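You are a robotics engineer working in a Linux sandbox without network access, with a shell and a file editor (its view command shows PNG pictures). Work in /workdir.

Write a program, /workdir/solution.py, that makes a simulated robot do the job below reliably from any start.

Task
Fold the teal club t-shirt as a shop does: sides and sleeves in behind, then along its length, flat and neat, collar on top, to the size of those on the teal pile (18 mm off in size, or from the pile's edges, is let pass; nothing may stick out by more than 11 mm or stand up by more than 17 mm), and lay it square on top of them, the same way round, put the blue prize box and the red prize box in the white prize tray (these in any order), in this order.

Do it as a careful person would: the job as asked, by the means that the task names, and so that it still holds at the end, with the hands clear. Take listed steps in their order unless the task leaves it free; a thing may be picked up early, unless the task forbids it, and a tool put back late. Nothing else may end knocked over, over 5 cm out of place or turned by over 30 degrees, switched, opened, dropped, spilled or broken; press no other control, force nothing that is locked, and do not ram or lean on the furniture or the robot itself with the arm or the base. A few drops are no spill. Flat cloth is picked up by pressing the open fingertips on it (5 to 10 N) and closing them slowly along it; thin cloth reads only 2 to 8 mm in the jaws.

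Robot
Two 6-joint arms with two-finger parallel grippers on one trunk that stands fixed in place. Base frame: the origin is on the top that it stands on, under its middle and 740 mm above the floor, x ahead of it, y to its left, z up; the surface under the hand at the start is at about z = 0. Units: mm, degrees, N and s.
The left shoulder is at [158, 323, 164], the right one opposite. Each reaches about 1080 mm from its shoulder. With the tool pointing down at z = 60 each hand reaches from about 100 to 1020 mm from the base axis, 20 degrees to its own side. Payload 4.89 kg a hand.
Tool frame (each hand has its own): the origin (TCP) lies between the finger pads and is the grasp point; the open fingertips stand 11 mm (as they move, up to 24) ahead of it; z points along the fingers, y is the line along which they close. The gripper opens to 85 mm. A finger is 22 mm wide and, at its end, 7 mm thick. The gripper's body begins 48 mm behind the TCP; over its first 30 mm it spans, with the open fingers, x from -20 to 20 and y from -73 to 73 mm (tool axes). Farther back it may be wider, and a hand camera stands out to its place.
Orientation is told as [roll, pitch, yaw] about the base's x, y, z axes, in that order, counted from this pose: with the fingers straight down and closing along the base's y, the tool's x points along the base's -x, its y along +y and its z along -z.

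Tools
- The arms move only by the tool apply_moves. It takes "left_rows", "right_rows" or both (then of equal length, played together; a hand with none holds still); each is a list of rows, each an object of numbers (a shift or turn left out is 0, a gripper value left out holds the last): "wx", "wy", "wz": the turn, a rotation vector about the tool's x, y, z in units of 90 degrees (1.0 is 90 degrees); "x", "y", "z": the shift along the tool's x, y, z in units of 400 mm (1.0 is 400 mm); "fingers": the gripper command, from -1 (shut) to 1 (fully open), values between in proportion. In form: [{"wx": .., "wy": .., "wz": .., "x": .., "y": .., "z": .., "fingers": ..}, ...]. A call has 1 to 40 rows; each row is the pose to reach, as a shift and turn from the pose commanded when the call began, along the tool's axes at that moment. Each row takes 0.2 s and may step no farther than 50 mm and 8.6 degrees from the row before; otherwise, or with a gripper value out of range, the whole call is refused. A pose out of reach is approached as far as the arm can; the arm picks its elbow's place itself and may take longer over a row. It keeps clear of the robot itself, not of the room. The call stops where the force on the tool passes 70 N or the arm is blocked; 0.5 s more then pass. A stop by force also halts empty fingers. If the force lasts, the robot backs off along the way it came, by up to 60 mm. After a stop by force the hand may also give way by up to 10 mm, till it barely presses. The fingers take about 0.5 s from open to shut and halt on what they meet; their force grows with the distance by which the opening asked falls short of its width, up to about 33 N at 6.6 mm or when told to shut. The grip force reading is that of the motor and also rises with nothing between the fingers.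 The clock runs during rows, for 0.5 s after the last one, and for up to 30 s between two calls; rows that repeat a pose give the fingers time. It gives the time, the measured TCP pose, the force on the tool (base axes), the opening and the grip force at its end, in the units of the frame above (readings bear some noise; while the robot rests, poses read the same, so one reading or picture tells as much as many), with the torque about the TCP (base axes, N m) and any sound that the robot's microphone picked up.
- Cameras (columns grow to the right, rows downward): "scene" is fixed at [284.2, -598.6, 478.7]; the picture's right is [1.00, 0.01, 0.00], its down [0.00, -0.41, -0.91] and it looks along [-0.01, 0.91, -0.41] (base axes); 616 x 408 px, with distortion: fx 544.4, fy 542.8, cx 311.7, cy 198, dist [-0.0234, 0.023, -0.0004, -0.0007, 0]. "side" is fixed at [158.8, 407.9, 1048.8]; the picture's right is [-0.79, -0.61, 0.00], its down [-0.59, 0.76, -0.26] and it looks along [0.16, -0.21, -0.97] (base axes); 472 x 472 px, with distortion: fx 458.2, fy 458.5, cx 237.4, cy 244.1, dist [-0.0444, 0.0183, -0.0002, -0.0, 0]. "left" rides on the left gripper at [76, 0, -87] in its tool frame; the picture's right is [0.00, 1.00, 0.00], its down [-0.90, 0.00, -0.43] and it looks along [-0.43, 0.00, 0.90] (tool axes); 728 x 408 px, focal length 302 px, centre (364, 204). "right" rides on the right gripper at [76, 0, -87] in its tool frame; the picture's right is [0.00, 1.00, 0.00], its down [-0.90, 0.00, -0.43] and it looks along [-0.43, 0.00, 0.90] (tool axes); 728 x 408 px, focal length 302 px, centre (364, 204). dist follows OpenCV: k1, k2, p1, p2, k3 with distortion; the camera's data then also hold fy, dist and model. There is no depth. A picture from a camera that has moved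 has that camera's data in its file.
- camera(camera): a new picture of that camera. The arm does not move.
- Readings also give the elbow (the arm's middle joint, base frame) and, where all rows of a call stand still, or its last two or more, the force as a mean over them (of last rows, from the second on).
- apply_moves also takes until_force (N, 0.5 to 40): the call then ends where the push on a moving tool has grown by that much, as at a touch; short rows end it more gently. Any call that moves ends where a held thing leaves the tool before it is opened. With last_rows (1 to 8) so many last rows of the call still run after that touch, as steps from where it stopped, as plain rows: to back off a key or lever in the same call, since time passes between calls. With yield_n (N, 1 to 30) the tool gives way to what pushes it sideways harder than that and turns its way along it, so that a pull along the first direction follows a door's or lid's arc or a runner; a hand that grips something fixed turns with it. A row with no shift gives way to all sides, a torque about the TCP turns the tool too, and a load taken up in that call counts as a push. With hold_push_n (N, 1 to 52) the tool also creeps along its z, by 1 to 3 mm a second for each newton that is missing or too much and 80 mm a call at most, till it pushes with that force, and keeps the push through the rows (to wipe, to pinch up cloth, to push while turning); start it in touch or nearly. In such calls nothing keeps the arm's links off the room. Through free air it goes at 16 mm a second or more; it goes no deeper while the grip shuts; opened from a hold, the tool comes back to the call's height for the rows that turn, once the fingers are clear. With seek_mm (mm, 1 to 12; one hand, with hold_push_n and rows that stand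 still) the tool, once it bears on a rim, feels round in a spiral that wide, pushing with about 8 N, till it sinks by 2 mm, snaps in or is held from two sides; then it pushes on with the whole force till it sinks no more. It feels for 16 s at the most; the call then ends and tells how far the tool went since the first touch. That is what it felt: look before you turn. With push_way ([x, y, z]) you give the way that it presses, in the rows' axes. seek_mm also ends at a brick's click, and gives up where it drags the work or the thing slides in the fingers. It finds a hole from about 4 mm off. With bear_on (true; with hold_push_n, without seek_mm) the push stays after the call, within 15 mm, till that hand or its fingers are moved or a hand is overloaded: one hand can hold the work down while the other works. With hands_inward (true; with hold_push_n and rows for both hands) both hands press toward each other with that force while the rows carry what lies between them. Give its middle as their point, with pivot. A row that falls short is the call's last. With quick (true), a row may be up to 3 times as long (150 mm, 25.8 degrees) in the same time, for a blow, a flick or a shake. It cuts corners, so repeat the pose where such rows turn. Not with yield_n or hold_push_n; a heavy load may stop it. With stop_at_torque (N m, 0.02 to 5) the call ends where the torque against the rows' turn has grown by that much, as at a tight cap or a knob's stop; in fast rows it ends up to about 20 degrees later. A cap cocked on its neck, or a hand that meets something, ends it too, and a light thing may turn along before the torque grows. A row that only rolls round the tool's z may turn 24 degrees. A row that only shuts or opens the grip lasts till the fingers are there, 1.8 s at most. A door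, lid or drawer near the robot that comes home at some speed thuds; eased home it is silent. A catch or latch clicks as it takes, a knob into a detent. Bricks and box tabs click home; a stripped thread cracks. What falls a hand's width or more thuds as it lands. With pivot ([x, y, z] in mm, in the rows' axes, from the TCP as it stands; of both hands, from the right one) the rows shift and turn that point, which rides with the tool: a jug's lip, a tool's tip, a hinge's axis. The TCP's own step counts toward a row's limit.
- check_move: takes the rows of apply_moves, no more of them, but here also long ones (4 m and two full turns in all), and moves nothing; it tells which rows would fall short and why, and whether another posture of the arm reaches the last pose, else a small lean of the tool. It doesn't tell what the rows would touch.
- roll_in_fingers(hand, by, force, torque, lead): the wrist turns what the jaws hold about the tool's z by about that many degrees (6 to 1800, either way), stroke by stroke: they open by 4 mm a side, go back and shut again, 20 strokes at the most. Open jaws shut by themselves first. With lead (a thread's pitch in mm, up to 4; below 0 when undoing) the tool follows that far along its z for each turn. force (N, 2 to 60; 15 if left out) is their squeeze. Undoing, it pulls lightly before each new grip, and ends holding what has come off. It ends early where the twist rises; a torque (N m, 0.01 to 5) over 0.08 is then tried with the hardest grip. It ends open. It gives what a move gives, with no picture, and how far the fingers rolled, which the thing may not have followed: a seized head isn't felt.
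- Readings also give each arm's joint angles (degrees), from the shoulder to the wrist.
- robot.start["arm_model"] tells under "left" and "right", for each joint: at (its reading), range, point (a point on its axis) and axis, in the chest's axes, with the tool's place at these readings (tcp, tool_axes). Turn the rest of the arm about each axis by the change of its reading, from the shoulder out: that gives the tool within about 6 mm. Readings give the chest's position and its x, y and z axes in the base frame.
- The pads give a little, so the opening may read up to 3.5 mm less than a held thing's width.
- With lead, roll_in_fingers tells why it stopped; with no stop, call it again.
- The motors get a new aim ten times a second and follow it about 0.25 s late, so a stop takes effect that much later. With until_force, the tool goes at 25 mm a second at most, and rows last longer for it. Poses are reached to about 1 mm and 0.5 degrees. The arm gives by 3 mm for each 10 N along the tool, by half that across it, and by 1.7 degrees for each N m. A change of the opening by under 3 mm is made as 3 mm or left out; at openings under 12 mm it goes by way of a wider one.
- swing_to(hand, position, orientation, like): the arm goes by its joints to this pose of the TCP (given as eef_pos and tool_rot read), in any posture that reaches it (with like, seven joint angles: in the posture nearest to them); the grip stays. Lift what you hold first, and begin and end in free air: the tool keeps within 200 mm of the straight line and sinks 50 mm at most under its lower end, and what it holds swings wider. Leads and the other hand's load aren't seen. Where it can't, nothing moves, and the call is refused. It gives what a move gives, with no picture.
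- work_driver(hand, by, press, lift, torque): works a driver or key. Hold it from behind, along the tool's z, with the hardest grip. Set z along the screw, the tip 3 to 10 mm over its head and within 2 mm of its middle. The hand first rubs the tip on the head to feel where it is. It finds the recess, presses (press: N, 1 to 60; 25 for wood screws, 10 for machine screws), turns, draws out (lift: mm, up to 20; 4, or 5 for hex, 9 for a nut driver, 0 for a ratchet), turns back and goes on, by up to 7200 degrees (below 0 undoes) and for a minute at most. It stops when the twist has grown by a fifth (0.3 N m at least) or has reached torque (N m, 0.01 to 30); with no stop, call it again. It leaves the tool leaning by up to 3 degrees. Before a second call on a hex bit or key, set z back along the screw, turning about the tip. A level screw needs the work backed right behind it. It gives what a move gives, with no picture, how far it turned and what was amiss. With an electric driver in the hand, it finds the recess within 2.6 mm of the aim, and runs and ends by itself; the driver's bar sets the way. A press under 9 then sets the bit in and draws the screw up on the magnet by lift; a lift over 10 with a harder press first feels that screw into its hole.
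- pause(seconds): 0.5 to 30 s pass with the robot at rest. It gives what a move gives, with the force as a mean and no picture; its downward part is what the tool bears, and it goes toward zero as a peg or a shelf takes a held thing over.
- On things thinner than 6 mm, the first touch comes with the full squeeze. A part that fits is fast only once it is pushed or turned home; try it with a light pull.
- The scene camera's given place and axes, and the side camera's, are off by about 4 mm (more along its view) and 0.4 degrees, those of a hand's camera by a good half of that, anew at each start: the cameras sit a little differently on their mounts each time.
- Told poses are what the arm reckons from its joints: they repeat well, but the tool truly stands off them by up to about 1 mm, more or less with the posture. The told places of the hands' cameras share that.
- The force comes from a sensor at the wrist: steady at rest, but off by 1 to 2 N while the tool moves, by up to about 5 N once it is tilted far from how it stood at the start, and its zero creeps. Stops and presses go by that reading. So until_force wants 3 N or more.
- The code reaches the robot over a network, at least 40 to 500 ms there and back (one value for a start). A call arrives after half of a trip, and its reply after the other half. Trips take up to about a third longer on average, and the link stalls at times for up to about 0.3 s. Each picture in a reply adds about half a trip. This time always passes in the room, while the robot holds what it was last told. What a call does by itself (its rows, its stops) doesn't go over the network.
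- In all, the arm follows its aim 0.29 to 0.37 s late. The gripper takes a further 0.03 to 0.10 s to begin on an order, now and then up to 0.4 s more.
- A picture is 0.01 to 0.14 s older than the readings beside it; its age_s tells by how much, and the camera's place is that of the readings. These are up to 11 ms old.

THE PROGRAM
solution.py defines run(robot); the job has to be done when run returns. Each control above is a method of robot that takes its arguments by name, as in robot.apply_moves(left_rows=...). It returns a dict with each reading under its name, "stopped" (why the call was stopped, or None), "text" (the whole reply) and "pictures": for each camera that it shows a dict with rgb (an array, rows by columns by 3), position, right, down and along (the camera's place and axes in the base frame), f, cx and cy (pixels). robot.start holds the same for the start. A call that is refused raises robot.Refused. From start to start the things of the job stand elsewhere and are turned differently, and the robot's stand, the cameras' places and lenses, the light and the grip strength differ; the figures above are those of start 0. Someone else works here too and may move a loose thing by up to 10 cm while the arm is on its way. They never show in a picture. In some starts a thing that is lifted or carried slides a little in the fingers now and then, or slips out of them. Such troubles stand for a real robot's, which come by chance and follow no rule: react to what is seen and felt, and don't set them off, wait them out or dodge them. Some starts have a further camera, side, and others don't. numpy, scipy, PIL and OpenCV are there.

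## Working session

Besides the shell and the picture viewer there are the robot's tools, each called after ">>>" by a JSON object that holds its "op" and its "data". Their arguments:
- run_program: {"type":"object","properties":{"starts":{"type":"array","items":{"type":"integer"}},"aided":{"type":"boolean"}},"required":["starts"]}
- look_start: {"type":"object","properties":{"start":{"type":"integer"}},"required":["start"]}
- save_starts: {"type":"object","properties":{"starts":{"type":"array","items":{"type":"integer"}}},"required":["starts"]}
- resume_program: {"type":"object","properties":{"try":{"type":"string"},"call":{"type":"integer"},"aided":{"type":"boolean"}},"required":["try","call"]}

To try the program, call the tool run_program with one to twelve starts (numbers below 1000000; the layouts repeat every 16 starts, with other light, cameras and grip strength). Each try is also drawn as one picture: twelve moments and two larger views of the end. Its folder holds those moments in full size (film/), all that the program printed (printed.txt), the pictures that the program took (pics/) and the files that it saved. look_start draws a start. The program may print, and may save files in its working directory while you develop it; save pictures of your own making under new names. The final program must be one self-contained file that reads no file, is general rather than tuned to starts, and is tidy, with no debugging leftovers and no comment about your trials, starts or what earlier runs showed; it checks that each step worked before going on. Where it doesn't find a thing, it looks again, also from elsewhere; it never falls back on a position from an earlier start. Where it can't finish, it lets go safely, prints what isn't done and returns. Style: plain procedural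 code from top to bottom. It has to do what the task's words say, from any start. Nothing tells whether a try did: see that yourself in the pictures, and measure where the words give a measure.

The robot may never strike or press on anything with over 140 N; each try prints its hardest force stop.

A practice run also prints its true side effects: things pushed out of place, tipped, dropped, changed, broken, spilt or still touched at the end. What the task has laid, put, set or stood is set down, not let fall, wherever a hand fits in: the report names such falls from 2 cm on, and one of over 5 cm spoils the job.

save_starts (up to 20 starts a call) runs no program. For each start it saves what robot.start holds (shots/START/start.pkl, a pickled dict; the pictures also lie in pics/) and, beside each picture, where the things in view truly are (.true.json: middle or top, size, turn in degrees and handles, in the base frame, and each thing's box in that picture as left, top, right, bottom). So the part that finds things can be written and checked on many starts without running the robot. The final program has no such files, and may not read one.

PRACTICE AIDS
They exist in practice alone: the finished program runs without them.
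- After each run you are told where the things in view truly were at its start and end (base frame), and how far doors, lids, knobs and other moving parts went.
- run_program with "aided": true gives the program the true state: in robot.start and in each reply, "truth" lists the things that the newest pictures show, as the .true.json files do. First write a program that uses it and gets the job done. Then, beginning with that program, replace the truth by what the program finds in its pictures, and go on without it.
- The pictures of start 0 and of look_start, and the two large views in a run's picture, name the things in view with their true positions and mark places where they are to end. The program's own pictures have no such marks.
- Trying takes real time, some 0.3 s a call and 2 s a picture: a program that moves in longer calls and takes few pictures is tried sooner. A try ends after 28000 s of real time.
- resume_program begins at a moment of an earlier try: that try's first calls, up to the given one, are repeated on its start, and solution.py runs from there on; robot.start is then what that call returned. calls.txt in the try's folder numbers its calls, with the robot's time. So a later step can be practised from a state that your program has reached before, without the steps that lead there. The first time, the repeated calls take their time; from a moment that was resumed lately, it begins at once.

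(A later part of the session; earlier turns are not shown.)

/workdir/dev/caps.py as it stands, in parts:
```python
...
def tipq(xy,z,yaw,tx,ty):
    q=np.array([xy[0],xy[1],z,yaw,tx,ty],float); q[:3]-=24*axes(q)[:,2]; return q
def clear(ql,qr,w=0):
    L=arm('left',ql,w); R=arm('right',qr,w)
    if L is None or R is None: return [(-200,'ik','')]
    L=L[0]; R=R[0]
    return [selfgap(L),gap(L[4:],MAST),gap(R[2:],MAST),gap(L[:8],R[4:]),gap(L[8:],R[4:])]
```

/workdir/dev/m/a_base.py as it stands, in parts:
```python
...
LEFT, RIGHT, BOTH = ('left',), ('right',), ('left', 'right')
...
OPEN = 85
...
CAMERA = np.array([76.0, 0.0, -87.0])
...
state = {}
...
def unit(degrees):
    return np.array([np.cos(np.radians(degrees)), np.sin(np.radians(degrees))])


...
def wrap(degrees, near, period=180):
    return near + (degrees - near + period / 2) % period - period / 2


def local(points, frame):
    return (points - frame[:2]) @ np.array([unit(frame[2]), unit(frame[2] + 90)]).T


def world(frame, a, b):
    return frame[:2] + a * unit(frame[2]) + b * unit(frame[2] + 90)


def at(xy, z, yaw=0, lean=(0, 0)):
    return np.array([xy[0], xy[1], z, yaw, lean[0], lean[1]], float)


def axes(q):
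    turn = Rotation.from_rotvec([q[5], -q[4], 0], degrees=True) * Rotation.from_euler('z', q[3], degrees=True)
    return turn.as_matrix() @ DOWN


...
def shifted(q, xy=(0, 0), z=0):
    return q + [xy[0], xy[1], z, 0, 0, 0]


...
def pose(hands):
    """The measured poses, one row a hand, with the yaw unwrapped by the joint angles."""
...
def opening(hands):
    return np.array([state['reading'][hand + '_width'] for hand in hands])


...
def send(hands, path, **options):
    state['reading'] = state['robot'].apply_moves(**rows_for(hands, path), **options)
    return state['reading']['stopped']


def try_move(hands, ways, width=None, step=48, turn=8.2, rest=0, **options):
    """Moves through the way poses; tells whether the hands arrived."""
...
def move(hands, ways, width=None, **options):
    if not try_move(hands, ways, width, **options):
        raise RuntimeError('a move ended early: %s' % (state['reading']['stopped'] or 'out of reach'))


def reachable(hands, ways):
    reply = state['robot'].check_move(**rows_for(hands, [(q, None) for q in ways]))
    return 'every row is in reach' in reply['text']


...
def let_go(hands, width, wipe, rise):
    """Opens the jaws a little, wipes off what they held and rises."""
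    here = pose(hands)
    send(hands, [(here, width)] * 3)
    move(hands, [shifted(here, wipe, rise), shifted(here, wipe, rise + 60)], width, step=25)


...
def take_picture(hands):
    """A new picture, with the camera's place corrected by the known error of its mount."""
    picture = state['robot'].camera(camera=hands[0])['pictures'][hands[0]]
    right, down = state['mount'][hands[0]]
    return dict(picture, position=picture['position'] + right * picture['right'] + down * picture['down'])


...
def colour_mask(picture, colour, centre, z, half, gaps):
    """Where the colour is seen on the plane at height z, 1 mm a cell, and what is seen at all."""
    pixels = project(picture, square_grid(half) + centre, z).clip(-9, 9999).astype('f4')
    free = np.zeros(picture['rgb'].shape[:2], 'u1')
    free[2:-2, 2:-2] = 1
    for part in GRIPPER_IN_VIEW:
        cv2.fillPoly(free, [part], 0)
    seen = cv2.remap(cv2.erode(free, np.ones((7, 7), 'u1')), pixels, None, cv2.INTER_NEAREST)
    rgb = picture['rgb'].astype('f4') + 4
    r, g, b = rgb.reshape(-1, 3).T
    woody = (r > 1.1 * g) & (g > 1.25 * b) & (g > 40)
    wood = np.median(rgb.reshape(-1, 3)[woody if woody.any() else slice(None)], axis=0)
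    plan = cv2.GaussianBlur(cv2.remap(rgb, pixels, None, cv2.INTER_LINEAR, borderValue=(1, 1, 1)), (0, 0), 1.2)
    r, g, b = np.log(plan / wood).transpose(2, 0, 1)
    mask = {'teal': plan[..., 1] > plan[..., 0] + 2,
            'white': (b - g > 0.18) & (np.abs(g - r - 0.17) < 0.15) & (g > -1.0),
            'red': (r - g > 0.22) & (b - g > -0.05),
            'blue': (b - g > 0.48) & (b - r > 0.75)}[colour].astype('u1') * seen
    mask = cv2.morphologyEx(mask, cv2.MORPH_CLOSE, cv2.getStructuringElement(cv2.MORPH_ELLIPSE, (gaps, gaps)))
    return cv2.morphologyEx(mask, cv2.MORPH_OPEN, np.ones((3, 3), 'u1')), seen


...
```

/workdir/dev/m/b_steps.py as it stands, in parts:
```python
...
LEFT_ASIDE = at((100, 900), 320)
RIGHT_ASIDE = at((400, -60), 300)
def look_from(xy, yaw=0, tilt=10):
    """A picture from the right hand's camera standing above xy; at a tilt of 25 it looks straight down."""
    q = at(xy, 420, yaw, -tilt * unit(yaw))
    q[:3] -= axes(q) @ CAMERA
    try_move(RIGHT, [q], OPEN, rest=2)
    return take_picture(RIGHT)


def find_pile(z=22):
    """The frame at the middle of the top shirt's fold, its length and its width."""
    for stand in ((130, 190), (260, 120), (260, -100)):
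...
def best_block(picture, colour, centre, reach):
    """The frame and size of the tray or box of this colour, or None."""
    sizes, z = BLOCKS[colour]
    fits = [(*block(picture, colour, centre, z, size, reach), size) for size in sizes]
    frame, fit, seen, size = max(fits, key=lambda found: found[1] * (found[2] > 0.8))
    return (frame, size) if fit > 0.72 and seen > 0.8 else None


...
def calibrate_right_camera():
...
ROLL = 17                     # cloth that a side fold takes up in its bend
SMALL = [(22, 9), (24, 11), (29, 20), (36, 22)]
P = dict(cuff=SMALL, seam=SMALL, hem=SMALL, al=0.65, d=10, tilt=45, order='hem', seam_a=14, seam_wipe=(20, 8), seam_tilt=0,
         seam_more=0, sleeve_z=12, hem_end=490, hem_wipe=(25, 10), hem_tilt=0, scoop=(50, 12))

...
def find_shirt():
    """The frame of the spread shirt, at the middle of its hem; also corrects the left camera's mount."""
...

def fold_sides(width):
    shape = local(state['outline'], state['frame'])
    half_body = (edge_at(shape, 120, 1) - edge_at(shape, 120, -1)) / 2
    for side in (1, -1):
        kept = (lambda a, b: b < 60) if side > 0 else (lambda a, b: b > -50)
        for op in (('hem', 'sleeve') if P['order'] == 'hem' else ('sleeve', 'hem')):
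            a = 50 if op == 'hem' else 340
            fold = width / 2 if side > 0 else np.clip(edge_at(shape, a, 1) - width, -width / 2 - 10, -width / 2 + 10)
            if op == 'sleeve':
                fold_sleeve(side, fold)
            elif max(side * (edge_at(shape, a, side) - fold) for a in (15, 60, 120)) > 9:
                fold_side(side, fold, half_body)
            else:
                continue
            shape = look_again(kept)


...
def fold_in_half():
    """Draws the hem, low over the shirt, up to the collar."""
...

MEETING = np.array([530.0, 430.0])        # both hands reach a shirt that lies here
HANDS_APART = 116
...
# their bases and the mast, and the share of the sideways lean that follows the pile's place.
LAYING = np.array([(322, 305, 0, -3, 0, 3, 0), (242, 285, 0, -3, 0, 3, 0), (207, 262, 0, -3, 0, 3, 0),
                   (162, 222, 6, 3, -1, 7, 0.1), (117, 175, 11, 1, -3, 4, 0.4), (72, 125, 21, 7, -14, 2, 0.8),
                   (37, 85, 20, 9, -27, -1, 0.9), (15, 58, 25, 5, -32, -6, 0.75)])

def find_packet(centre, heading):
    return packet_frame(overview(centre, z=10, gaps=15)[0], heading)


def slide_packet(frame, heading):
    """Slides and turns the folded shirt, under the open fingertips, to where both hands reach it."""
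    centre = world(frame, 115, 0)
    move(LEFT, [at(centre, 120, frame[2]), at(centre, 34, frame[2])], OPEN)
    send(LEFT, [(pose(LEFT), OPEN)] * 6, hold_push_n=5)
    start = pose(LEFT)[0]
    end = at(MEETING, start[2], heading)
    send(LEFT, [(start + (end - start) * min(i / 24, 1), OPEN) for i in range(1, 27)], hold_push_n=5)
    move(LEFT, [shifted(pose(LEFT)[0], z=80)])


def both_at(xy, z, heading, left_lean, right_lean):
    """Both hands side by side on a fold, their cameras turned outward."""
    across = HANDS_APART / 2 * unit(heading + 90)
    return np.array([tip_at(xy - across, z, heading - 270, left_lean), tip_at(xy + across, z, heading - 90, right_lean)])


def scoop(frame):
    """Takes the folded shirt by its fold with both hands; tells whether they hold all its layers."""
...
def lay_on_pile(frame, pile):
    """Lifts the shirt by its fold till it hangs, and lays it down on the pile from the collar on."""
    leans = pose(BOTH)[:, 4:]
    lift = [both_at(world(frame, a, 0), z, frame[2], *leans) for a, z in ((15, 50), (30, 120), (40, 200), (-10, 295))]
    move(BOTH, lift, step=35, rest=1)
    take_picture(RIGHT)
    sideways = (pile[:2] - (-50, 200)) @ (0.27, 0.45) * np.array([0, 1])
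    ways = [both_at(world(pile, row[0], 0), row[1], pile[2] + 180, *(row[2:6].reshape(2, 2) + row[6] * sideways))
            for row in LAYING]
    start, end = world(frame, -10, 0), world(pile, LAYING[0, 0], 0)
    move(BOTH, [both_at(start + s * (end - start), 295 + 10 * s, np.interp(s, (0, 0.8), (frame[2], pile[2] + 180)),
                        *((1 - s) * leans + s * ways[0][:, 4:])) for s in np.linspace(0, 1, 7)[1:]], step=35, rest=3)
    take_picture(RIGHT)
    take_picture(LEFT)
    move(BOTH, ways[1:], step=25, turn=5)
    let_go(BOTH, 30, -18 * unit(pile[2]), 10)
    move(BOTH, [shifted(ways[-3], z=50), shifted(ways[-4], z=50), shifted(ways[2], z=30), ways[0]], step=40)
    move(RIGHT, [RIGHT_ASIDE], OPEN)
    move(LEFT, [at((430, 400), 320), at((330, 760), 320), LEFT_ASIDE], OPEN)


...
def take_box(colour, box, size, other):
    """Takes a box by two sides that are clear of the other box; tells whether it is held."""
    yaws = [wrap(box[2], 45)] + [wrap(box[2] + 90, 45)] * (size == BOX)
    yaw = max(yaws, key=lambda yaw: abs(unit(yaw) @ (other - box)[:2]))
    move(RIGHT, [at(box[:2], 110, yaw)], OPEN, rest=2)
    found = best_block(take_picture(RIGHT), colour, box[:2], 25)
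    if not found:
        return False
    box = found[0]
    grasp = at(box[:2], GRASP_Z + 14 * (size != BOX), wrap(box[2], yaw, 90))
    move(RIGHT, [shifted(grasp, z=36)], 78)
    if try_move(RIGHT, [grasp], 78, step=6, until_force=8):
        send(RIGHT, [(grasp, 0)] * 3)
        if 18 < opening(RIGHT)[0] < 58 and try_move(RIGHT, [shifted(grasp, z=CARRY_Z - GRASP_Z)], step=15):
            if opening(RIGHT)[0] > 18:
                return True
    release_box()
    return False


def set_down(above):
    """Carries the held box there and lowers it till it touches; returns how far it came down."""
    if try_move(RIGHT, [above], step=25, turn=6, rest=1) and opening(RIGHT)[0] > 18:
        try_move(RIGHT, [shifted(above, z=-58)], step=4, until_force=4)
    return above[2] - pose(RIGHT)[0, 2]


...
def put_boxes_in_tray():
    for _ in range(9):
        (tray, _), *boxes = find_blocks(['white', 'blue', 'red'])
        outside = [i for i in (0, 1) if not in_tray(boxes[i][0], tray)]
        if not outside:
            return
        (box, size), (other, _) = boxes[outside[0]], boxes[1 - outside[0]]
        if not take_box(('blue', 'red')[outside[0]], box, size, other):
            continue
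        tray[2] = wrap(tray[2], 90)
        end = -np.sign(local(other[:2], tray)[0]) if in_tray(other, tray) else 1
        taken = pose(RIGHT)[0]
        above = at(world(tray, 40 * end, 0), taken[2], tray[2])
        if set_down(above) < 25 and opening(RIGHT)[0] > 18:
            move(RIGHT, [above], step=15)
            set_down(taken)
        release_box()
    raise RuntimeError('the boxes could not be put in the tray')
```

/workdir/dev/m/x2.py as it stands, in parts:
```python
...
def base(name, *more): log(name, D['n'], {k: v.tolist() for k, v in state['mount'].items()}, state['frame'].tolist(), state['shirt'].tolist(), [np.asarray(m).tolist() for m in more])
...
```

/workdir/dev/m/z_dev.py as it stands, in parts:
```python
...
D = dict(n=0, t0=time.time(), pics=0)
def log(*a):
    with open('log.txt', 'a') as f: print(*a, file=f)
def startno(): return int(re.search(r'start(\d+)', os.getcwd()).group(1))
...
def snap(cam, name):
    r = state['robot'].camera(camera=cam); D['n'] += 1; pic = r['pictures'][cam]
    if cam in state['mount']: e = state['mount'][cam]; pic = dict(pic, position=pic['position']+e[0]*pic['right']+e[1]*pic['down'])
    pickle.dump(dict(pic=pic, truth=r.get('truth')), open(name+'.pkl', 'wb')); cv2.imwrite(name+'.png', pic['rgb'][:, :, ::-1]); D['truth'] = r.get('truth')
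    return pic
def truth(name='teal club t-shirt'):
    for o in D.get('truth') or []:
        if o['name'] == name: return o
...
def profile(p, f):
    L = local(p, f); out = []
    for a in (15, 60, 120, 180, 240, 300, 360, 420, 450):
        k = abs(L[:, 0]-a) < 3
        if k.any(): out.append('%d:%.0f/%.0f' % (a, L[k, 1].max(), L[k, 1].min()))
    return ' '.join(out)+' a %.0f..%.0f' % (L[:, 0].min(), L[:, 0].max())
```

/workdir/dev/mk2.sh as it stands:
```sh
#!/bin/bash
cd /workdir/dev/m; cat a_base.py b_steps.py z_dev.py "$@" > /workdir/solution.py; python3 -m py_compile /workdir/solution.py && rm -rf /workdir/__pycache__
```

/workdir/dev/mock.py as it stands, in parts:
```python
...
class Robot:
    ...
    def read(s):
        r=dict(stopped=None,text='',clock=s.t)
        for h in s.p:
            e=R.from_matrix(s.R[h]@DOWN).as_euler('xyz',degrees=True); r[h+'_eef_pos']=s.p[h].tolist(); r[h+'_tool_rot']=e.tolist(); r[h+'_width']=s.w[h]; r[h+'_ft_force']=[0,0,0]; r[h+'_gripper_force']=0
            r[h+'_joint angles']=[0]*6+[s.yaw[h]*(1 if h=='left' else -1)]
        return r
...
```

View /workdir/v/t.png

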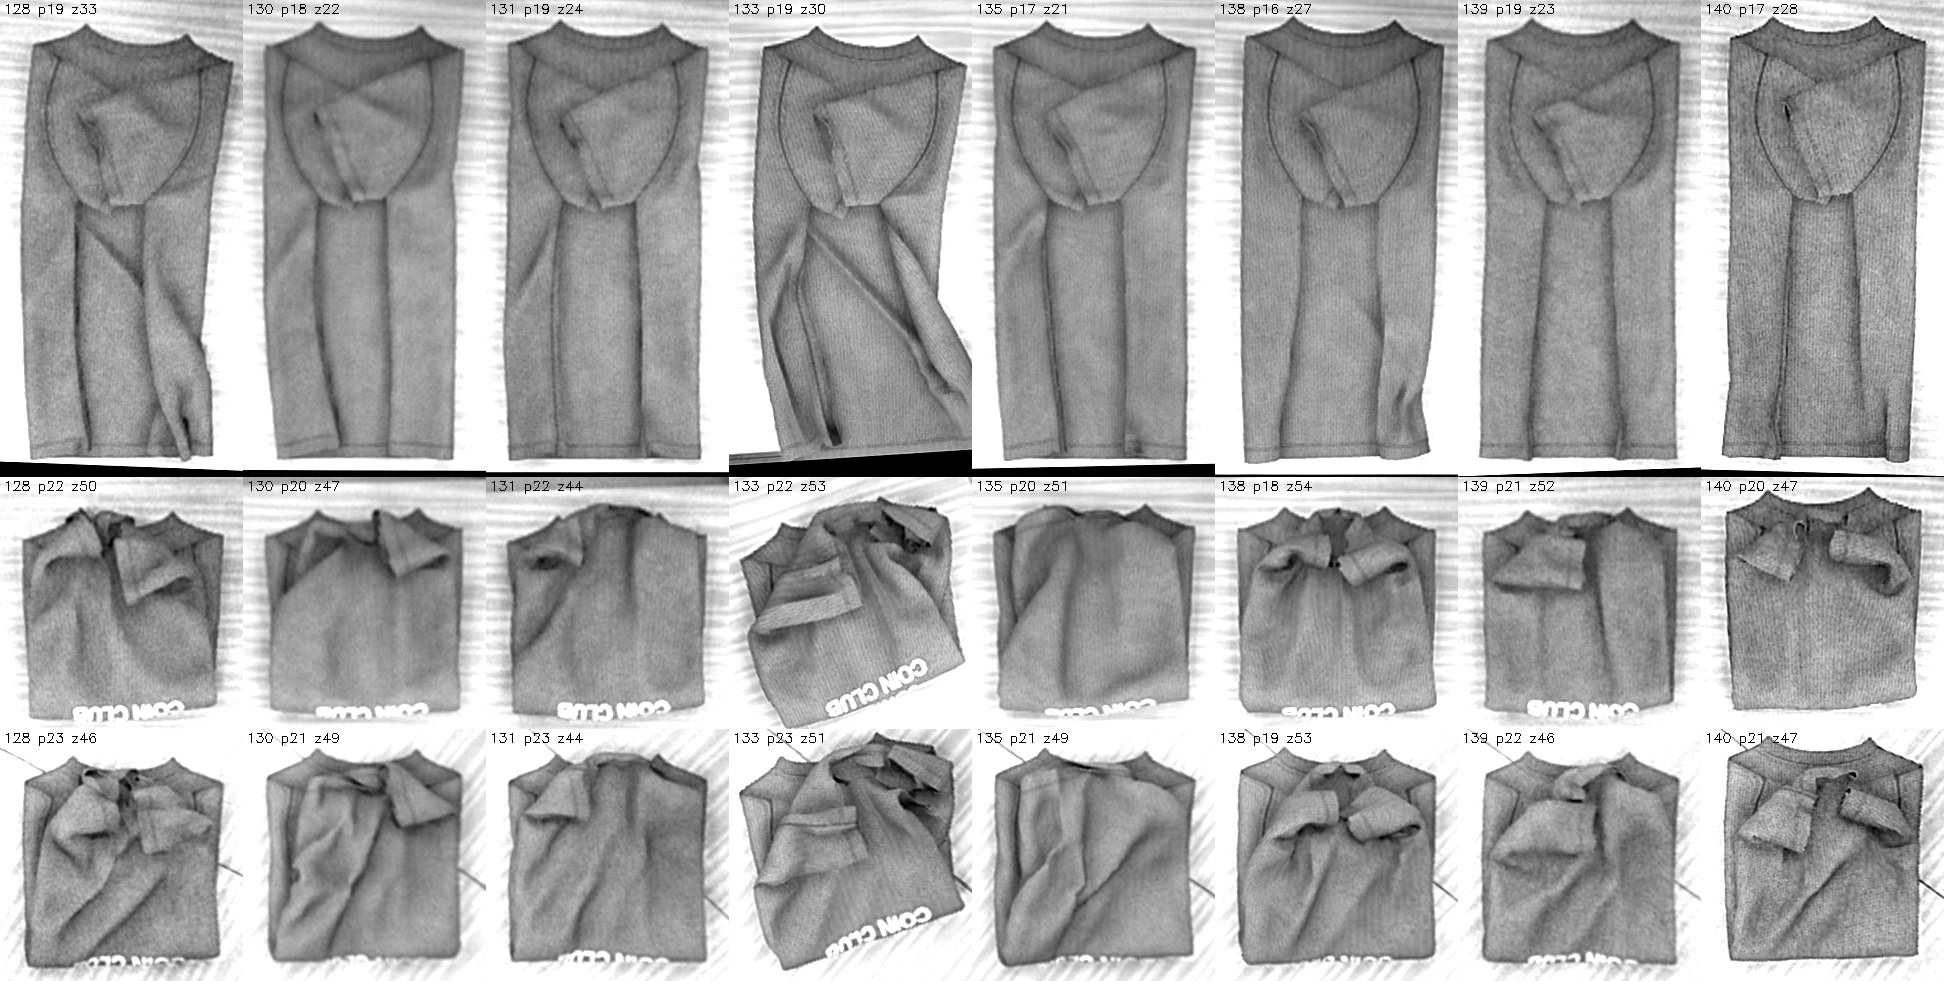

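```bash
cd /workdir; cat > dev/lay2.py <<'EOF'
exec(open('/workdir/dev/caps.py').read())
import json,glob
piles=[]
for k in range(16):
    fs=glob.glob('/workdir/shots/%d/**/*.true.json'%k,recursive=True); best=None; tray=None
    for f in fs:
        J=json.load(open(f)); J=J if isinstance(J,list) else J.get('things',J)
        for o in J:
            if o['name'].startswith('folded') and (best is None or o['centre'][2]>best['centre'][2]): best=o
            if 'tray' in o['name'] and 'white' in o['name']: tray=o
    if best: piles.append((k,np.array(best['centre'][:2]),best['yaw']+90,tray))
L=np.array([(322, 305, 0, -3, 0, 3, 0), (242, 285, 0, -3, 0, 3, 0), (207, 262, 0, -3, 0, 3, 0),
 (162, 222, 6, 3, -1, 7, 0.1), (117, 175, 11, 1, -3, 4, 0.4), (72, 125, 21, 7, -14, 2, 0.8),(37, 85, 20, 9, -27, -1, 0.9), (15, 58, 25, 5, -32, -6, 0.75)])[::-1]
def test(path,apart=116,w=0):
  for k,c,th,tray in piles:
    u=unit(th); v=unit(th+90); f=c-114*u; side=(f-(-50,200))@(0.27,0.45); out=[]
    for a,z in path:
        r=[np.interp(a,L[:,0],L[:,i]) for i in range(2,7)]; p=f+a*u
        ql=tipq(p+apart/2*v,z,th-90,r[0],r[1]+r[4]*side); qr=tipq(p-apart/2*v,z,th+90,r[2],r[3]+r[4]*side)
        g=min(clear(ql,qr,w)); out.append('%3.0f%-9s'%(g[0],g[1]+'/'+g[2]))
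    print('%2d'%k,c,round(th),'tray',tray and np.round((np.array(tray['centre'][:2])-f)@u),tray and tray['size'],' '.join(out))
if __name__=='__main__':
  test([(230,228),(185,192),(135,152),(85,112),(45,80),(26,58)])
  print(); test([(212,192),(162,152),(103,112),(54,80),(26,58)])
  print(); test([(45,100),(10,60)],170)
EOF
python3 dev/lay2.py
```

```text
 0 [ 84. 201.] -3 tray 339.0 [170.0, 110.0, 35.0]  47w3/w3      44w3/w3      42w3/w3      37cam/sh     40cam/sh     38cam/sh   
 2 [ 80. 193.] -2 tray 347.0 [170.0, 110.0, 35.0]  47w3/w3      44w3/w3      43w3/w3      33cam/sh     37cam/sh     39cam/sh   
10 [ 82. 217.] 5 tray 337.0 [170.0, 110.0, 35.0]  47w3/w3      30f1/sh      28kn/sh      24cam/sh     35cam/sh     39cam/sh   
11 [ 85. 198.] 4 tray 340.0 [170.0, 110.0, 35.0]  47w3/w3      45w3/w3      45kn/sh      25cam/sh     35cam/sh     41cam/sh   

 0 [ 84. 201.] -3 tray 339.0 [170.0, 110.0, 35.0]  47w3/w3      42w3/w3      27cam/sh     35cam/sh     38cam/sh   
 2 [ 80. 193.] -2 tray 347.0 [170.0, 110.0, 35.0]  47w3/w3      42w3/w3      24cam/sh     33cam/sh     39cam/sh   
10 [ 82. 217.] 5 tray 337.0 [170.0, 110.0, 35.0]  32f1/sh      25kn/sh      11cam/sh     29cam/sh     39cam/sh   
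11 [ 85. 198.] 4 tray 340.0 [170.0, 110.0, 35.0]  47w3/w3      44w3/w3      15cam/sh     29cam/sh     41cam/sh   

 0 [ 84. 201.] -3 tray 339.0 [170.0, 110.0, 35.0]  27cam/sh     22cam/sh   
 2 [ 80. 193.] -2 tray 347.0 [170.0, 110.0, 35.0]  24cam/sh     26cam/sh   
10 [ 82. 217.] 5 tray 337.0 [170.0, 110.0, 35.0]  24cam/sh     28cam/brk  
11 [ 85. 198.] 4 tray 340.0 [170.0, 110.0, 35.0]  22cam/sh     31cam/brk  
```

```bash
cd /workdir; ls shots | tr '\n' ' '; cat dev/lay.py | head -50
```

```text
0 1 10 11 12 13 14 15 2 3 4 5 6 7 8 9 import json,glob,pickle,cv2,numpy as np
ims=[]
for k in range(16):
    T={}
    for f in glob.glob(f'/workdir/shots/{k}/pics/*.true.json'):
        for o in json.load(open(f))['things']:
            n=o['name']
            if n.startswith('folded') and o['centre'][2]<20: n='low'
            T[n]=o
    s=pickle.load(open(f'/workdir/shots/{k}/start.pkl','rb'))
    g=lambda n:(np.round(T[n]['centre'][:2]).astype(int).tolist(),T[n].get('yaw')) if n in T else None
    print(k,'shirt',g('teal club t-shirt')[0],'pile',g('folded club t-shirt'),'low',g('low'),'tray',g('white prize tray'),'blue',g('blue prize box'),'red',g('red prize box'),'L',s['left_eef_pos'],'R',s['right_eef_pos'],list(s['pictures']),[n for n in T if not any(w in n for w in ('shirt','prize','low'))])
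    ims.append(cv2.resize(s['pictures']['right']['rgb'][:,:,::-1],None,fx=0.55,fy=0.55,interpolation=cv2.INTER_AREA))
cv2.imwrite('/workdir/v/t.png',np.vstack([np.hstack(ims[i:i+4]) for i in range(0,16,4)]))
```

```bash
cd /workdir; cat > dev/lay3.py <<'EOF'
exec(open('/workdir/dev/caps.py').read())
from scipy.optimize import minimize
from multiprocessing import Pool
import sys
piles=[(np.array([x,y],float),t) for x,y,t in ((32,177,0),(32,218,0),(89,177,-3),(89,218,5),(85,198,4),(60,198,-4))]
def gaps(a,z,r,apart=116):
    out=[]
    for c,th in piles:
        u=unit(th); v=unit(th+90); f=c-114*u; side=(f-(-50,200))@(0.27,0.45); p=f+a*u
        out.append(min(clear(tipq(p+apart/2*v,z,th-90,r[0],r[1]+r[4]*side),tipq(p-apart/2*v,z,th+90,r[2],r[3]+r[4]*side))))
    return out
def fit(job):
    a,z,r0=job
    def cost(r):
        r=np.r_[r[:4],r[4]/20]; g=np.array([x[0] for x in gaps(a,z,r)])
        return (np.maximum(38-g,0)**2).sum()+0.01*((r[0]-15)**2+(r[2]-15)**2+r[1]**2+r[3]**2)+0.02*((r[:4]-r0[:4])**2).sum()
    x0=np.r_[r0[:4],r0[4]*20]
    r=minimize(cost,x0,method='Nelder-Mead',options=dict(maxfev=300,initial_simplex=x0+np.vstack([np.zeros(5),6*np.eye(5)]))).x; r[4]/=20
    return (a,z,*np.round(r[:4]).astype(int).tolist(),round(r[4],2)),['%.0f%s/%s'%g for g in gaps(a,z,r)]
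L=np.array([(322, 305, 0, -3, 0, 3, 0), (242, 285, 0, -3, 0, 3, 0), (207, 262, 0, -3, 0, 3, 0),
 (162, 222, 6, 3, -1, 7, 0.1), (117, 175, 11, 1, -3, 4, 0.4), (72, 125, 21, 7, -14, 2, 0.8),(37, 85, 20, 9, -27, -1, 0.9), (15, 58, 25, 5, -32, -6, 0.75)])[::-1]
path=[(250,228),(230,228),(205,192),(185,192),(150,152),(135,152),(95,112),(85,112),(50,80),(26,58)]
with Pool(8) as p:
    for r in p.map(fit,[(a,z,np.array([np.interp(a,L[:,0],L[:,i]) for i in range(2,7)])) for a,z in path]): print(*r)
EOF
time python3 dev/lay3.py; nproc
```

```text
(250, 228, 5, -2, 5, 2, np.float64(-0.36)) ['41w3/w3', '41w3/w3', '41w3/w3', '41w3/w3', '41w3/w3', '41w3/w3']
(230, 228, 5, -2, 5, 2, np.float64(-0.16)) ['41w3/w3', '41w3/w3', '41w3/w3', '41w3/w3', '41w3/w3', '41w3/w3']
(205, 192, 7, 2, 5, 5, np.float64(-0.24)) ['38w3/w3', '38f1/sh', '38w3/w3', '39w3/w3', '39w3/w3', '38w3/w3']
(185, 192, 9, 2, 5, 5, np.float64(0.08)) ['39w3/w3', '38f1/sh', '38w3/w3', '40w3/w3', '40w3/w3', '38w3/w3']
(150, 152, 13, 4, 3, 6, np.float64(0.36)) ['38w1/mast', '38kn/sh', '38w3/w3', '42w3/w3', '42w3/w3', '38w3/w3']
(135, 152, 12, 3, -1, 5, np.float64(0.26)) ['38w1/mast', '38cam/sh', '39w3/w3', '40kn/sh', '42w3/w3', '38w3/w3']
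(95, 112, 22, 12, -11, 5, np.float64(0.74)) ['38cam/sh', '38cam/sh', '40grip/grip', '43cam/sh', '44cam/sh', '39grip/grip']
(85, 112, 25, 9, -9, 1, np.float64(0.78)) ['38cam/sh', '38cam/sh', '39grip/grip', '40cam/sh', '39cam/sh', '38grip/grip']
(50, 80, 20, 11, -19, 0, np.float64(0.82)) ['38w1/w3', '39cam/sh', '39grip/grip', '38cam/sh', '38cam/sh', '38cam/mast']
(26, 58, 28, 3, -28, -3, np.float64(0.72)) ['38cam/mast', '45w1/w3', '41cam/sh', '38cam/sh', '44cam/brk', '38cam/mast']
2
real	0m12.280s
user	0m24.067s
sys	0m0.079s
```

```bash
cd /workdir/dev/m; python3 - <<'EOF'
import re
a=open('a_base.py').read()
a=a.replace("""'red': (r - g > 0.22) & (b - g > -0.05),""","""'red': (r - g + 0.6 * (b - g) > 0.22) & (b - g > -0.05) & (r - g > -0.03),""")
open('a_base.py','w').write(a)
s=open('b_steps.py').read()
s=s.replace("SMALL = [(22, 9), (24, 11), (29, 20), (36, 22)]","SMALL = [(24, 11), (22, 9), (26, 12), (24, 12), (26, 14), (29, 16)]")
s=s.replace("""seam_more=0, sleeve_z=12, hem_end=490, hem_wipe=(25, 10), hem_tilt=0, scoop=(50, 12))""",
"""seam_more=0, sleeve_z=12, hem_end=490, hem_wipe=(15, 12), hem_tilt=0, scoop=(50, 12), widths=(194, 204), shift=0, slide=3)""")
s=s.replace("""def fold_sides(width):""","""def fold_sides():""")
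s=s.replace("""            a = 50 if op == 'hem' else 340
""","""            a, width = (50, P['widths'][0]) if op == 'hem' else (340, P['widths'][1])
""")
s=s.replace("MEETING = np.array([530.0, 430.0])","MEETING = np.array([520.0, 405.0])")
old=s[s.index("LAYING = np.array"):s.index("def find_packet")]
s=s.replace(old,'''LAYING = np.array([(322, 305, 0, -3, 0, 3, 0), (300, 280, 0, -3, 0, 3, 0), (270, 258, 2, -3, 2, 3, 0),
                   (230, 228, 5, -2, 5, 2, 0), (185, 192, 9, 2, 5, 5, 0.08), (135, 152, 13, 4, 1, 5, 0.33),
                   (85, 112, 23, 11, -10, 3, 0.76), (48, 80, 21, 10, -20, 0, 0.82), (26, 58, 27, 4, -29, -4, 0.73)])


''')
s=s.replace("hold_push_n=5)","hold_push_n=P['slide'])")
s=s.replace("""    lift = [both_at(world(frame, a, 0), z, frame[2], *leans) for a, z in ((15, 50), (30, 120), (40, 200), (-10, 295))]
""","""    lift = [both_at(world(frame, a, b), z, frame[2], *leans)
            for a, b, z in ((15, 0, 50), (30, 5, 120), (35, 20, 200), (0, 50, 295))]
""")
s=s.replace("""            for row in LAYING]
    start, end = world(frame, -10, 0), world(pile, LAYING[0, 0], 0)
""","""            for row in LAYING + np.outer([1, 1, 1, 0.9, 0.7, 0.45, 0.2, 0.05, 0], [P['shift'], 0, 0, 0, 0, 0, 0])]
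    start, end = world(frame, 0, 50), world(pile, LAYING[0, 0] + P['shift'], 0)
""")
s=s.replace("""    let_go(BOTH, 30, -18 * unit(pile[2]), 10)
    move(BOTH, [shifted(ways[-3], z=50), shifted(ways[-4], z=50), shifted(ways[2], z=30), ways[0]], step=40)
""","""    take_picture(RIGHT)
    let_go(BOTH, 30, -18 * unit(pile[2]), 10)
    after_lay(ways, pile)
    move(BOTH, [shifted(ways[-3], z=55), shifted(ways[-4], z=60), shifted(ways[-6], z=50), ways[0]], step=40)
""")
s=s.replace("""    move(RIGHT, [at(box[:2], 110, yaw)], OPEN, rest=2)
    found = best_block(take_picture(RIGHT), colour, box[:2], 25)
    if not found:
        return False
""","""    for view in (wrap(yaw, 0, 90), wrap(yaw, 90, 90), wrap(yaw, -90, 90)):
        move(RIGHT, [at(box[:2], 110, view)], OPEN, rest=2)
        found = best_block(take_picture(RIGHT), colour, box[:2], 25)
        if found:
            break
    else:
        return False
""")
s=s.replace("""    move(RIGHT, [shifted(grasp, z=36)], 78)
""","""    move(RIGHT, [at(box[:2], 110, grasp[3]), shifted(grasp, z=36)], 78)
""")
s=s.replace("step=4, until_force=4)","step=4, until_force=6)")
s=s.replace("""    for _ in range(9):
        (tray, _), *boxes""","""    for tries_left in range(8, -1, -1):
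        (tray, _), *boxes""")
s=s.replace("""        if not outside:
            return
""","""        if not outside:
            return
        if not tries_left:
            break
""")
open('b_steps.py','w').write(s)
EOF
cat > x3.py <<'EOF'
def top(tag):
    snap('right', 'pat'); t = truth(); log('TOP', tag, t and (t['top_z'], t['centre']))
def after_lay(ways, pile):
    top('released')
    v = unit(pile[2]+90); spread = ways[-1].copy(); spread[0, :2] += 24*v; spread[1, :2] -= 24*v; spread[:, :2] -= 18*unit(pile[2])
    here = pose(BOTH)
    if P['ears'] and reachable(BOTH, [shifted(spread, z=45), spread]):
        move(BOTH, [shifted(spread, z=45)], 0)
        try_move(BOTH, [shifted(spread, z=2)], 0, step=15); log('EARS', state['reading']['left_ft_force'], state['reading']['right_ft_force'])
        try_move(BOTH, [shifted(spread, z=-6)], 0, step=4, rest=2); log('EARS', state['reading']['left_ft_force'], state['reading']['right_ft_force'])
        move(BOTH, [shifted(spread, z=45), here], 0); top('ears')
def views(pile, tag):
    look_from((130, 190), tilt=25); snap('right', 'end'+tag); log('END'+tag, truth())
    look_from((330, 190), 0, 55); snap('right', 'e1'+tag)
    for name, xy, yaw in (('e2', world(pile, 420, 0), 178), ('e3', (250, -90), 125)):
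        q = at(xy, 120, yaw, 48*unit(yaw)); q[:3] -= axes(q) @ CAMERA
        if try_move(RIGHT, [at(q[:2]+(40, 0), 260, yaw), shifted(q, z=100), q], OPEN, rest=2): snap('right', name+tag)
        try_move(RIGHT, [shifted(pose(RIGHT)[0], z=130)])
    move(RIGHT, [at((300, 100), 280)])
def run(robot):
    state.update(robot=robot, reading=robot.start, mount={'left': np.zeros(2), 'right': np.zeros(2)})
    k = startno() % 16
    A, B, C = dict(seam_wipe=(15, 15), seam_a=14), dict(seam_tilt=30, seam_a=30), dict(seam_wipe=(15, 15), seam_a=30)
    P.update([A, B, C][k % 3]); P.update(shift=(0, 25, 45, 25)[k//3 % 4], widths=((194, 204), (180, 200))[k % 2], ears=True, slide=(3, 5)[k % 4 == 3])
    log(P)
    try:
        move(LEFT, [LEFT_ASIDE], OPEN)
        calibrate_right_camera(); log('MOUNT', state['mount'])
        pile, length, width = find_pile()
        T = max((o for o in D['truth'] if o['name'].startswith('folded')), key=lambda o: o['centre'][2])
        log('PILE', T, local(pile[:2], np.r_[T['centre'][:2], T['yaw']+90]).round(1), round(pile[2]-T['yaw']-90, 1), length, width)
        move(RIGHT, [RIGHT_ASIDE])
        move(LEFT, [at((330, 760), 330)])
        find_shirt(); log('MOUNT', state['mount'], 'FRAME', state['frame'], profile(state['outline'], state['frame']))
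        fold_sides(); base('BASE1', pile); log('STRIP', profile(state['outline'], state['frame']))
        fold_in_half()
        frame, length, width = find_packet(world(state['frame'], 360, 0), state['frame'][2]); log('PACKET', frame, length, width); base('BASE2', pile, frame)
        slide_packet(frame, 138)
        frame, length, width = find_packet(MEETING, 126); log('PACKET', frame, length, width); base('BASE3', pile, frame)
        log('SCOOP', scoop(frame), opening(BOTH))
        lay_on_pile(frame, pile); base('BASE4', pile)
        views(pile, '')
        for a, b in ((165, -75), (165, 75), (165, 0), (85, -75), (85, 70), (85, 0)):
            q = at(world(pile, a, b), 80, pile[2]+90*(b != 0), (-12*(a < 100), 0))
            if reachable(RIGHT, [shifted(q, z=60), shifted(q, z=-20)]):
                move(RIGHT, [shifted(q, z=60), q], 60); send(RIGHT, [(q, 60)]*7, hold_push_n=8); z = pose(RIGHT)[0, 2]
                move(RIGHT, [shifted(q, z=60)]); top((a, b, z))
        move(RIGHT, [at((250, 150), 250)]); views(pile, 'p')
    except RuntimeError as e:
        log('FAIL', e); print('FAIL', e); return
    try:
        put_boxes_in_tray()
    except RuntimeError as e:
        log('FAIL', e); print('FAIL', e)
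EOF
bash ../mk2.sh x3.py; cd /workdir; cat dev/mock.py | head -80; timeout 500 python3 dev/mock.py 0 40 2>&1 | tail
```

```text
# dry run of solution.py against a kinematic stand-in that renders from saved pictures' geometry: catches coding errors only
import sys,os,pickle,numpy as np,cv2,glob
from scipy.spatial.transform import Rotation as R
os.makedirs('/tmp/mock_start%s'%sys.argv[1],exist_ok=True); os.chdir('/tmp/mock_start%s'%sys.argv[1]); open('log.txt','w')
ns={}; exec(open('/workdir/solution.py').read(),ns)
DOWN=np.diag([-1.,1,-1])
class Robot:
    Refused=KeyError
    def __init__(s):
        s.start=pickle.load(open('/workdir/shots/0/start.pkl','rb')); s.p={h:np.array(s.start[h+'_eef_pos'],float) for h in('left','right')}; s.R={h:DOWN.copy() for h in s.p}; s.w={h:85 for h in s.p}; s.yaw={h:0 for h in s.p}; s.t=0
    def read(s):
        r=dict(stopped=None,text='',clock=s.t)
        for h in s.p:
            e=R.from_matrix(s.R[h]@DOWN).as_euler('xyz',degrees=True); r[h+'_eef_pos']=s.p[h].tolist(); r[h+'_tool_rot']=e.tolist(); r[h+'_width']=s.w[h]; r[h+'_ft_force']=[0,0,0]; r[h+'_gripper_force']=0
            r[h+'_joint angles']=[0]*6+[s.yaw[h]*(1 if h=='left' else -1)]
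        return r
    def apply_moves(s,left_rows=None,right_rows=None,**kw):
        for h,rows in(('left',left_rows),('right',right_rows)):
            if not rows: continue
            assert len(rows)<=40; p0,R0=s.p[h].copy(),s.R[h].copy()
            for r in rows:
                p=p0+R0@np.array([r['x'],r['y'],r['z']])*400; M=R0@R.from_rotvec(np.array([r['wx'],r['wy'],r['wz']])*90,degrees=True).as_matrix()
                d=R.from_matrix(M@s.R[h].T); assert np.linalg.norm(p-s.p[h])<=50 and np.degrees(d.magnitude())<=8.6,(h,np.linalg.norm(p-s.p[h]),np.degrees(d.magnitude()))
                s.yaw[h]+=d.as_rotvec(degrees=True)[2]; s.p[h]=p; s.R[h]=M; s.t+=0.2/(1+bool(left_rows and right_rows))
                if 'fingers' in r: s.w[h]=max((r['fingers']+1)*42.5,(7.2 if left_rows and right_rows else 3.6) if h=='left' or left_rows else 49)
        return s.read()
    def check_move(s,**kw): return dict(text='every row is in reach')
    def camera(s,camera):
        h=camera if camera in s.p else 'right'; M=s.R[h]; pic=dict(position=s.p[h]+M@[76,0,-87],right=M@[0,1,0],down=M@[-.902,0,-.431],along=M@[-.431,0,.902],f=301.5,cx=364,cy=204)
        im=np.zeros((408,728,3),'u1'); im[:]=(190,145,97)
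        def poly(P,z,c):
            uv=ns['project'](pic,np.array(P,float),z)
            if np.abs(uv).max()<1e4: cv2.fillPoly(im,[(uv*8).astype('i4')],c,cv2.LINE_AA,3)
        def rect(x,y,a,b,t): return [ns['world'](np.array([x,y,t]),i*a/2,j*b/2) for i,j in((1,1),(1,-1),(-1,-1),(-1,1))]
        half=[(0,180),(296,180),(279,219),(378,280),(452,151),(495,57),(484,0)]
        if s.t<float(os.environ.get('TP',1e9)): poly(np.array(half+[(a,-b) for a,b in half[::-1]])+[189,625],3,(60,110,100))
        else: poly(rect(*eval(os.environ['PK'])),10,(60,110,100))
        poly(rect(84,201,233,206,-3),22,(60,110,100)); poly(rect(310,220,170,110,90),30,(190,175,160)); poly(rect(432,4,53,53,-105),20,(50,70,120)); poly(rect(351,26,53,53,-105),20,(190,50,40))
        pic['rgb']=im; return dict(pictures={camera:pic},truth=[dict(name='folded',centre=[84,201,31],yaw=-93)])
ns['run'](Robot()); os.system('grep -v "^\\[" log.txt | cut -c1-200 | tail -%s'%(sys.argv[2] if len(sys.argv)>2 else 60))
Traceback (most recent call last):
  File "/workdir/dev/mock.py", line 40, in <module>
    ns['run'](Robot()); os.system('grep -v "^\\[" log.txt | cut -c1-200 | tail -%s'%(sys.argv[2] if len(sys.argv)>2 else 60))
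    ~~~~~~~~~^^^^^^^^^
  File "<string>", line 752, in run
NameError: name 'base' is not defined. Did you mean: 'False'?
```

```bash
cd /workdir/dev/m; head -8 x2.py; n=$(grep -n "^def run" x2.py | cut -d: -f1); head -$((n-1)) x2.py >> z_dev.py; bash ../mk2.sh x3.py; cd /workdir; timeout 550 python3 dev/mock.py 0 30 2>&1 | tail -32
```

```text
_pinch = pinch
def pinch(q, width):
    move(LEFT, [shifted(q, z=50)], width); snap('left', 'hover%03d' % D['n'])
    ok = _pinch(q, width); log('PINCH', width, ok, opening(LEFT), state['reading']['left_gripper_force']); return ok
def base(name, *more): log(name, D['n'], {k: v.tolist() for k, v in state['mount'].items()}, state['frame'].tolist(), state['shirt'].tolist(), [np.asarray(m).tolist() for m in more])
def run(robot):
    state.update(robot=robot, reading=robot.start, mount={'left': np.zeros(2), 'right': np.zeros(2)})
    k = [0, 2, 3, 5, 7, 10, 11, 12].index(startno() % 16)
PIC p25_look_from [115] 
END None
PIC p26_look_from [118] 
TOP (165, -75, np.float64(80.0)) None
TOP (165, 75, np.float64(80.0)) None
TOP (165, 0, np.float64(80.0)) None
TOP (85, -75, np.float64(80.0)) None
TOP (85, 70, np.float64(80.0)) None
TOP (85, 0, np.float64(80.0)) None
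PIC p27_look_from [160] 
ENDp None
PIC p28_look_from [163] 
PIC p29_look_from [174] 
PIC p30_take_box [176] 
PIC p31_look_from [186] 
PIC p32_take_box [188] 
PIC p33_look_from [198] 
PIC p34_take_box [200] 
PIC p35_look_from [210] 
PIC p36_take_box [212] 
PIC p37_look_from [222] 
PIC p38_take_box [224] 
PIC p39_look_from [234] 
PIC p40_take_box [236] 
PIC p41_look_from [246] 
PIC p42_take_box [248] 
PIC p43_look_from [258] 
PIC p44_take_box [260] 
PIC p45_look_from [270] 
FAIL the boxes could not be put in the tray
FAIL the boxes could not be put in the tray
```

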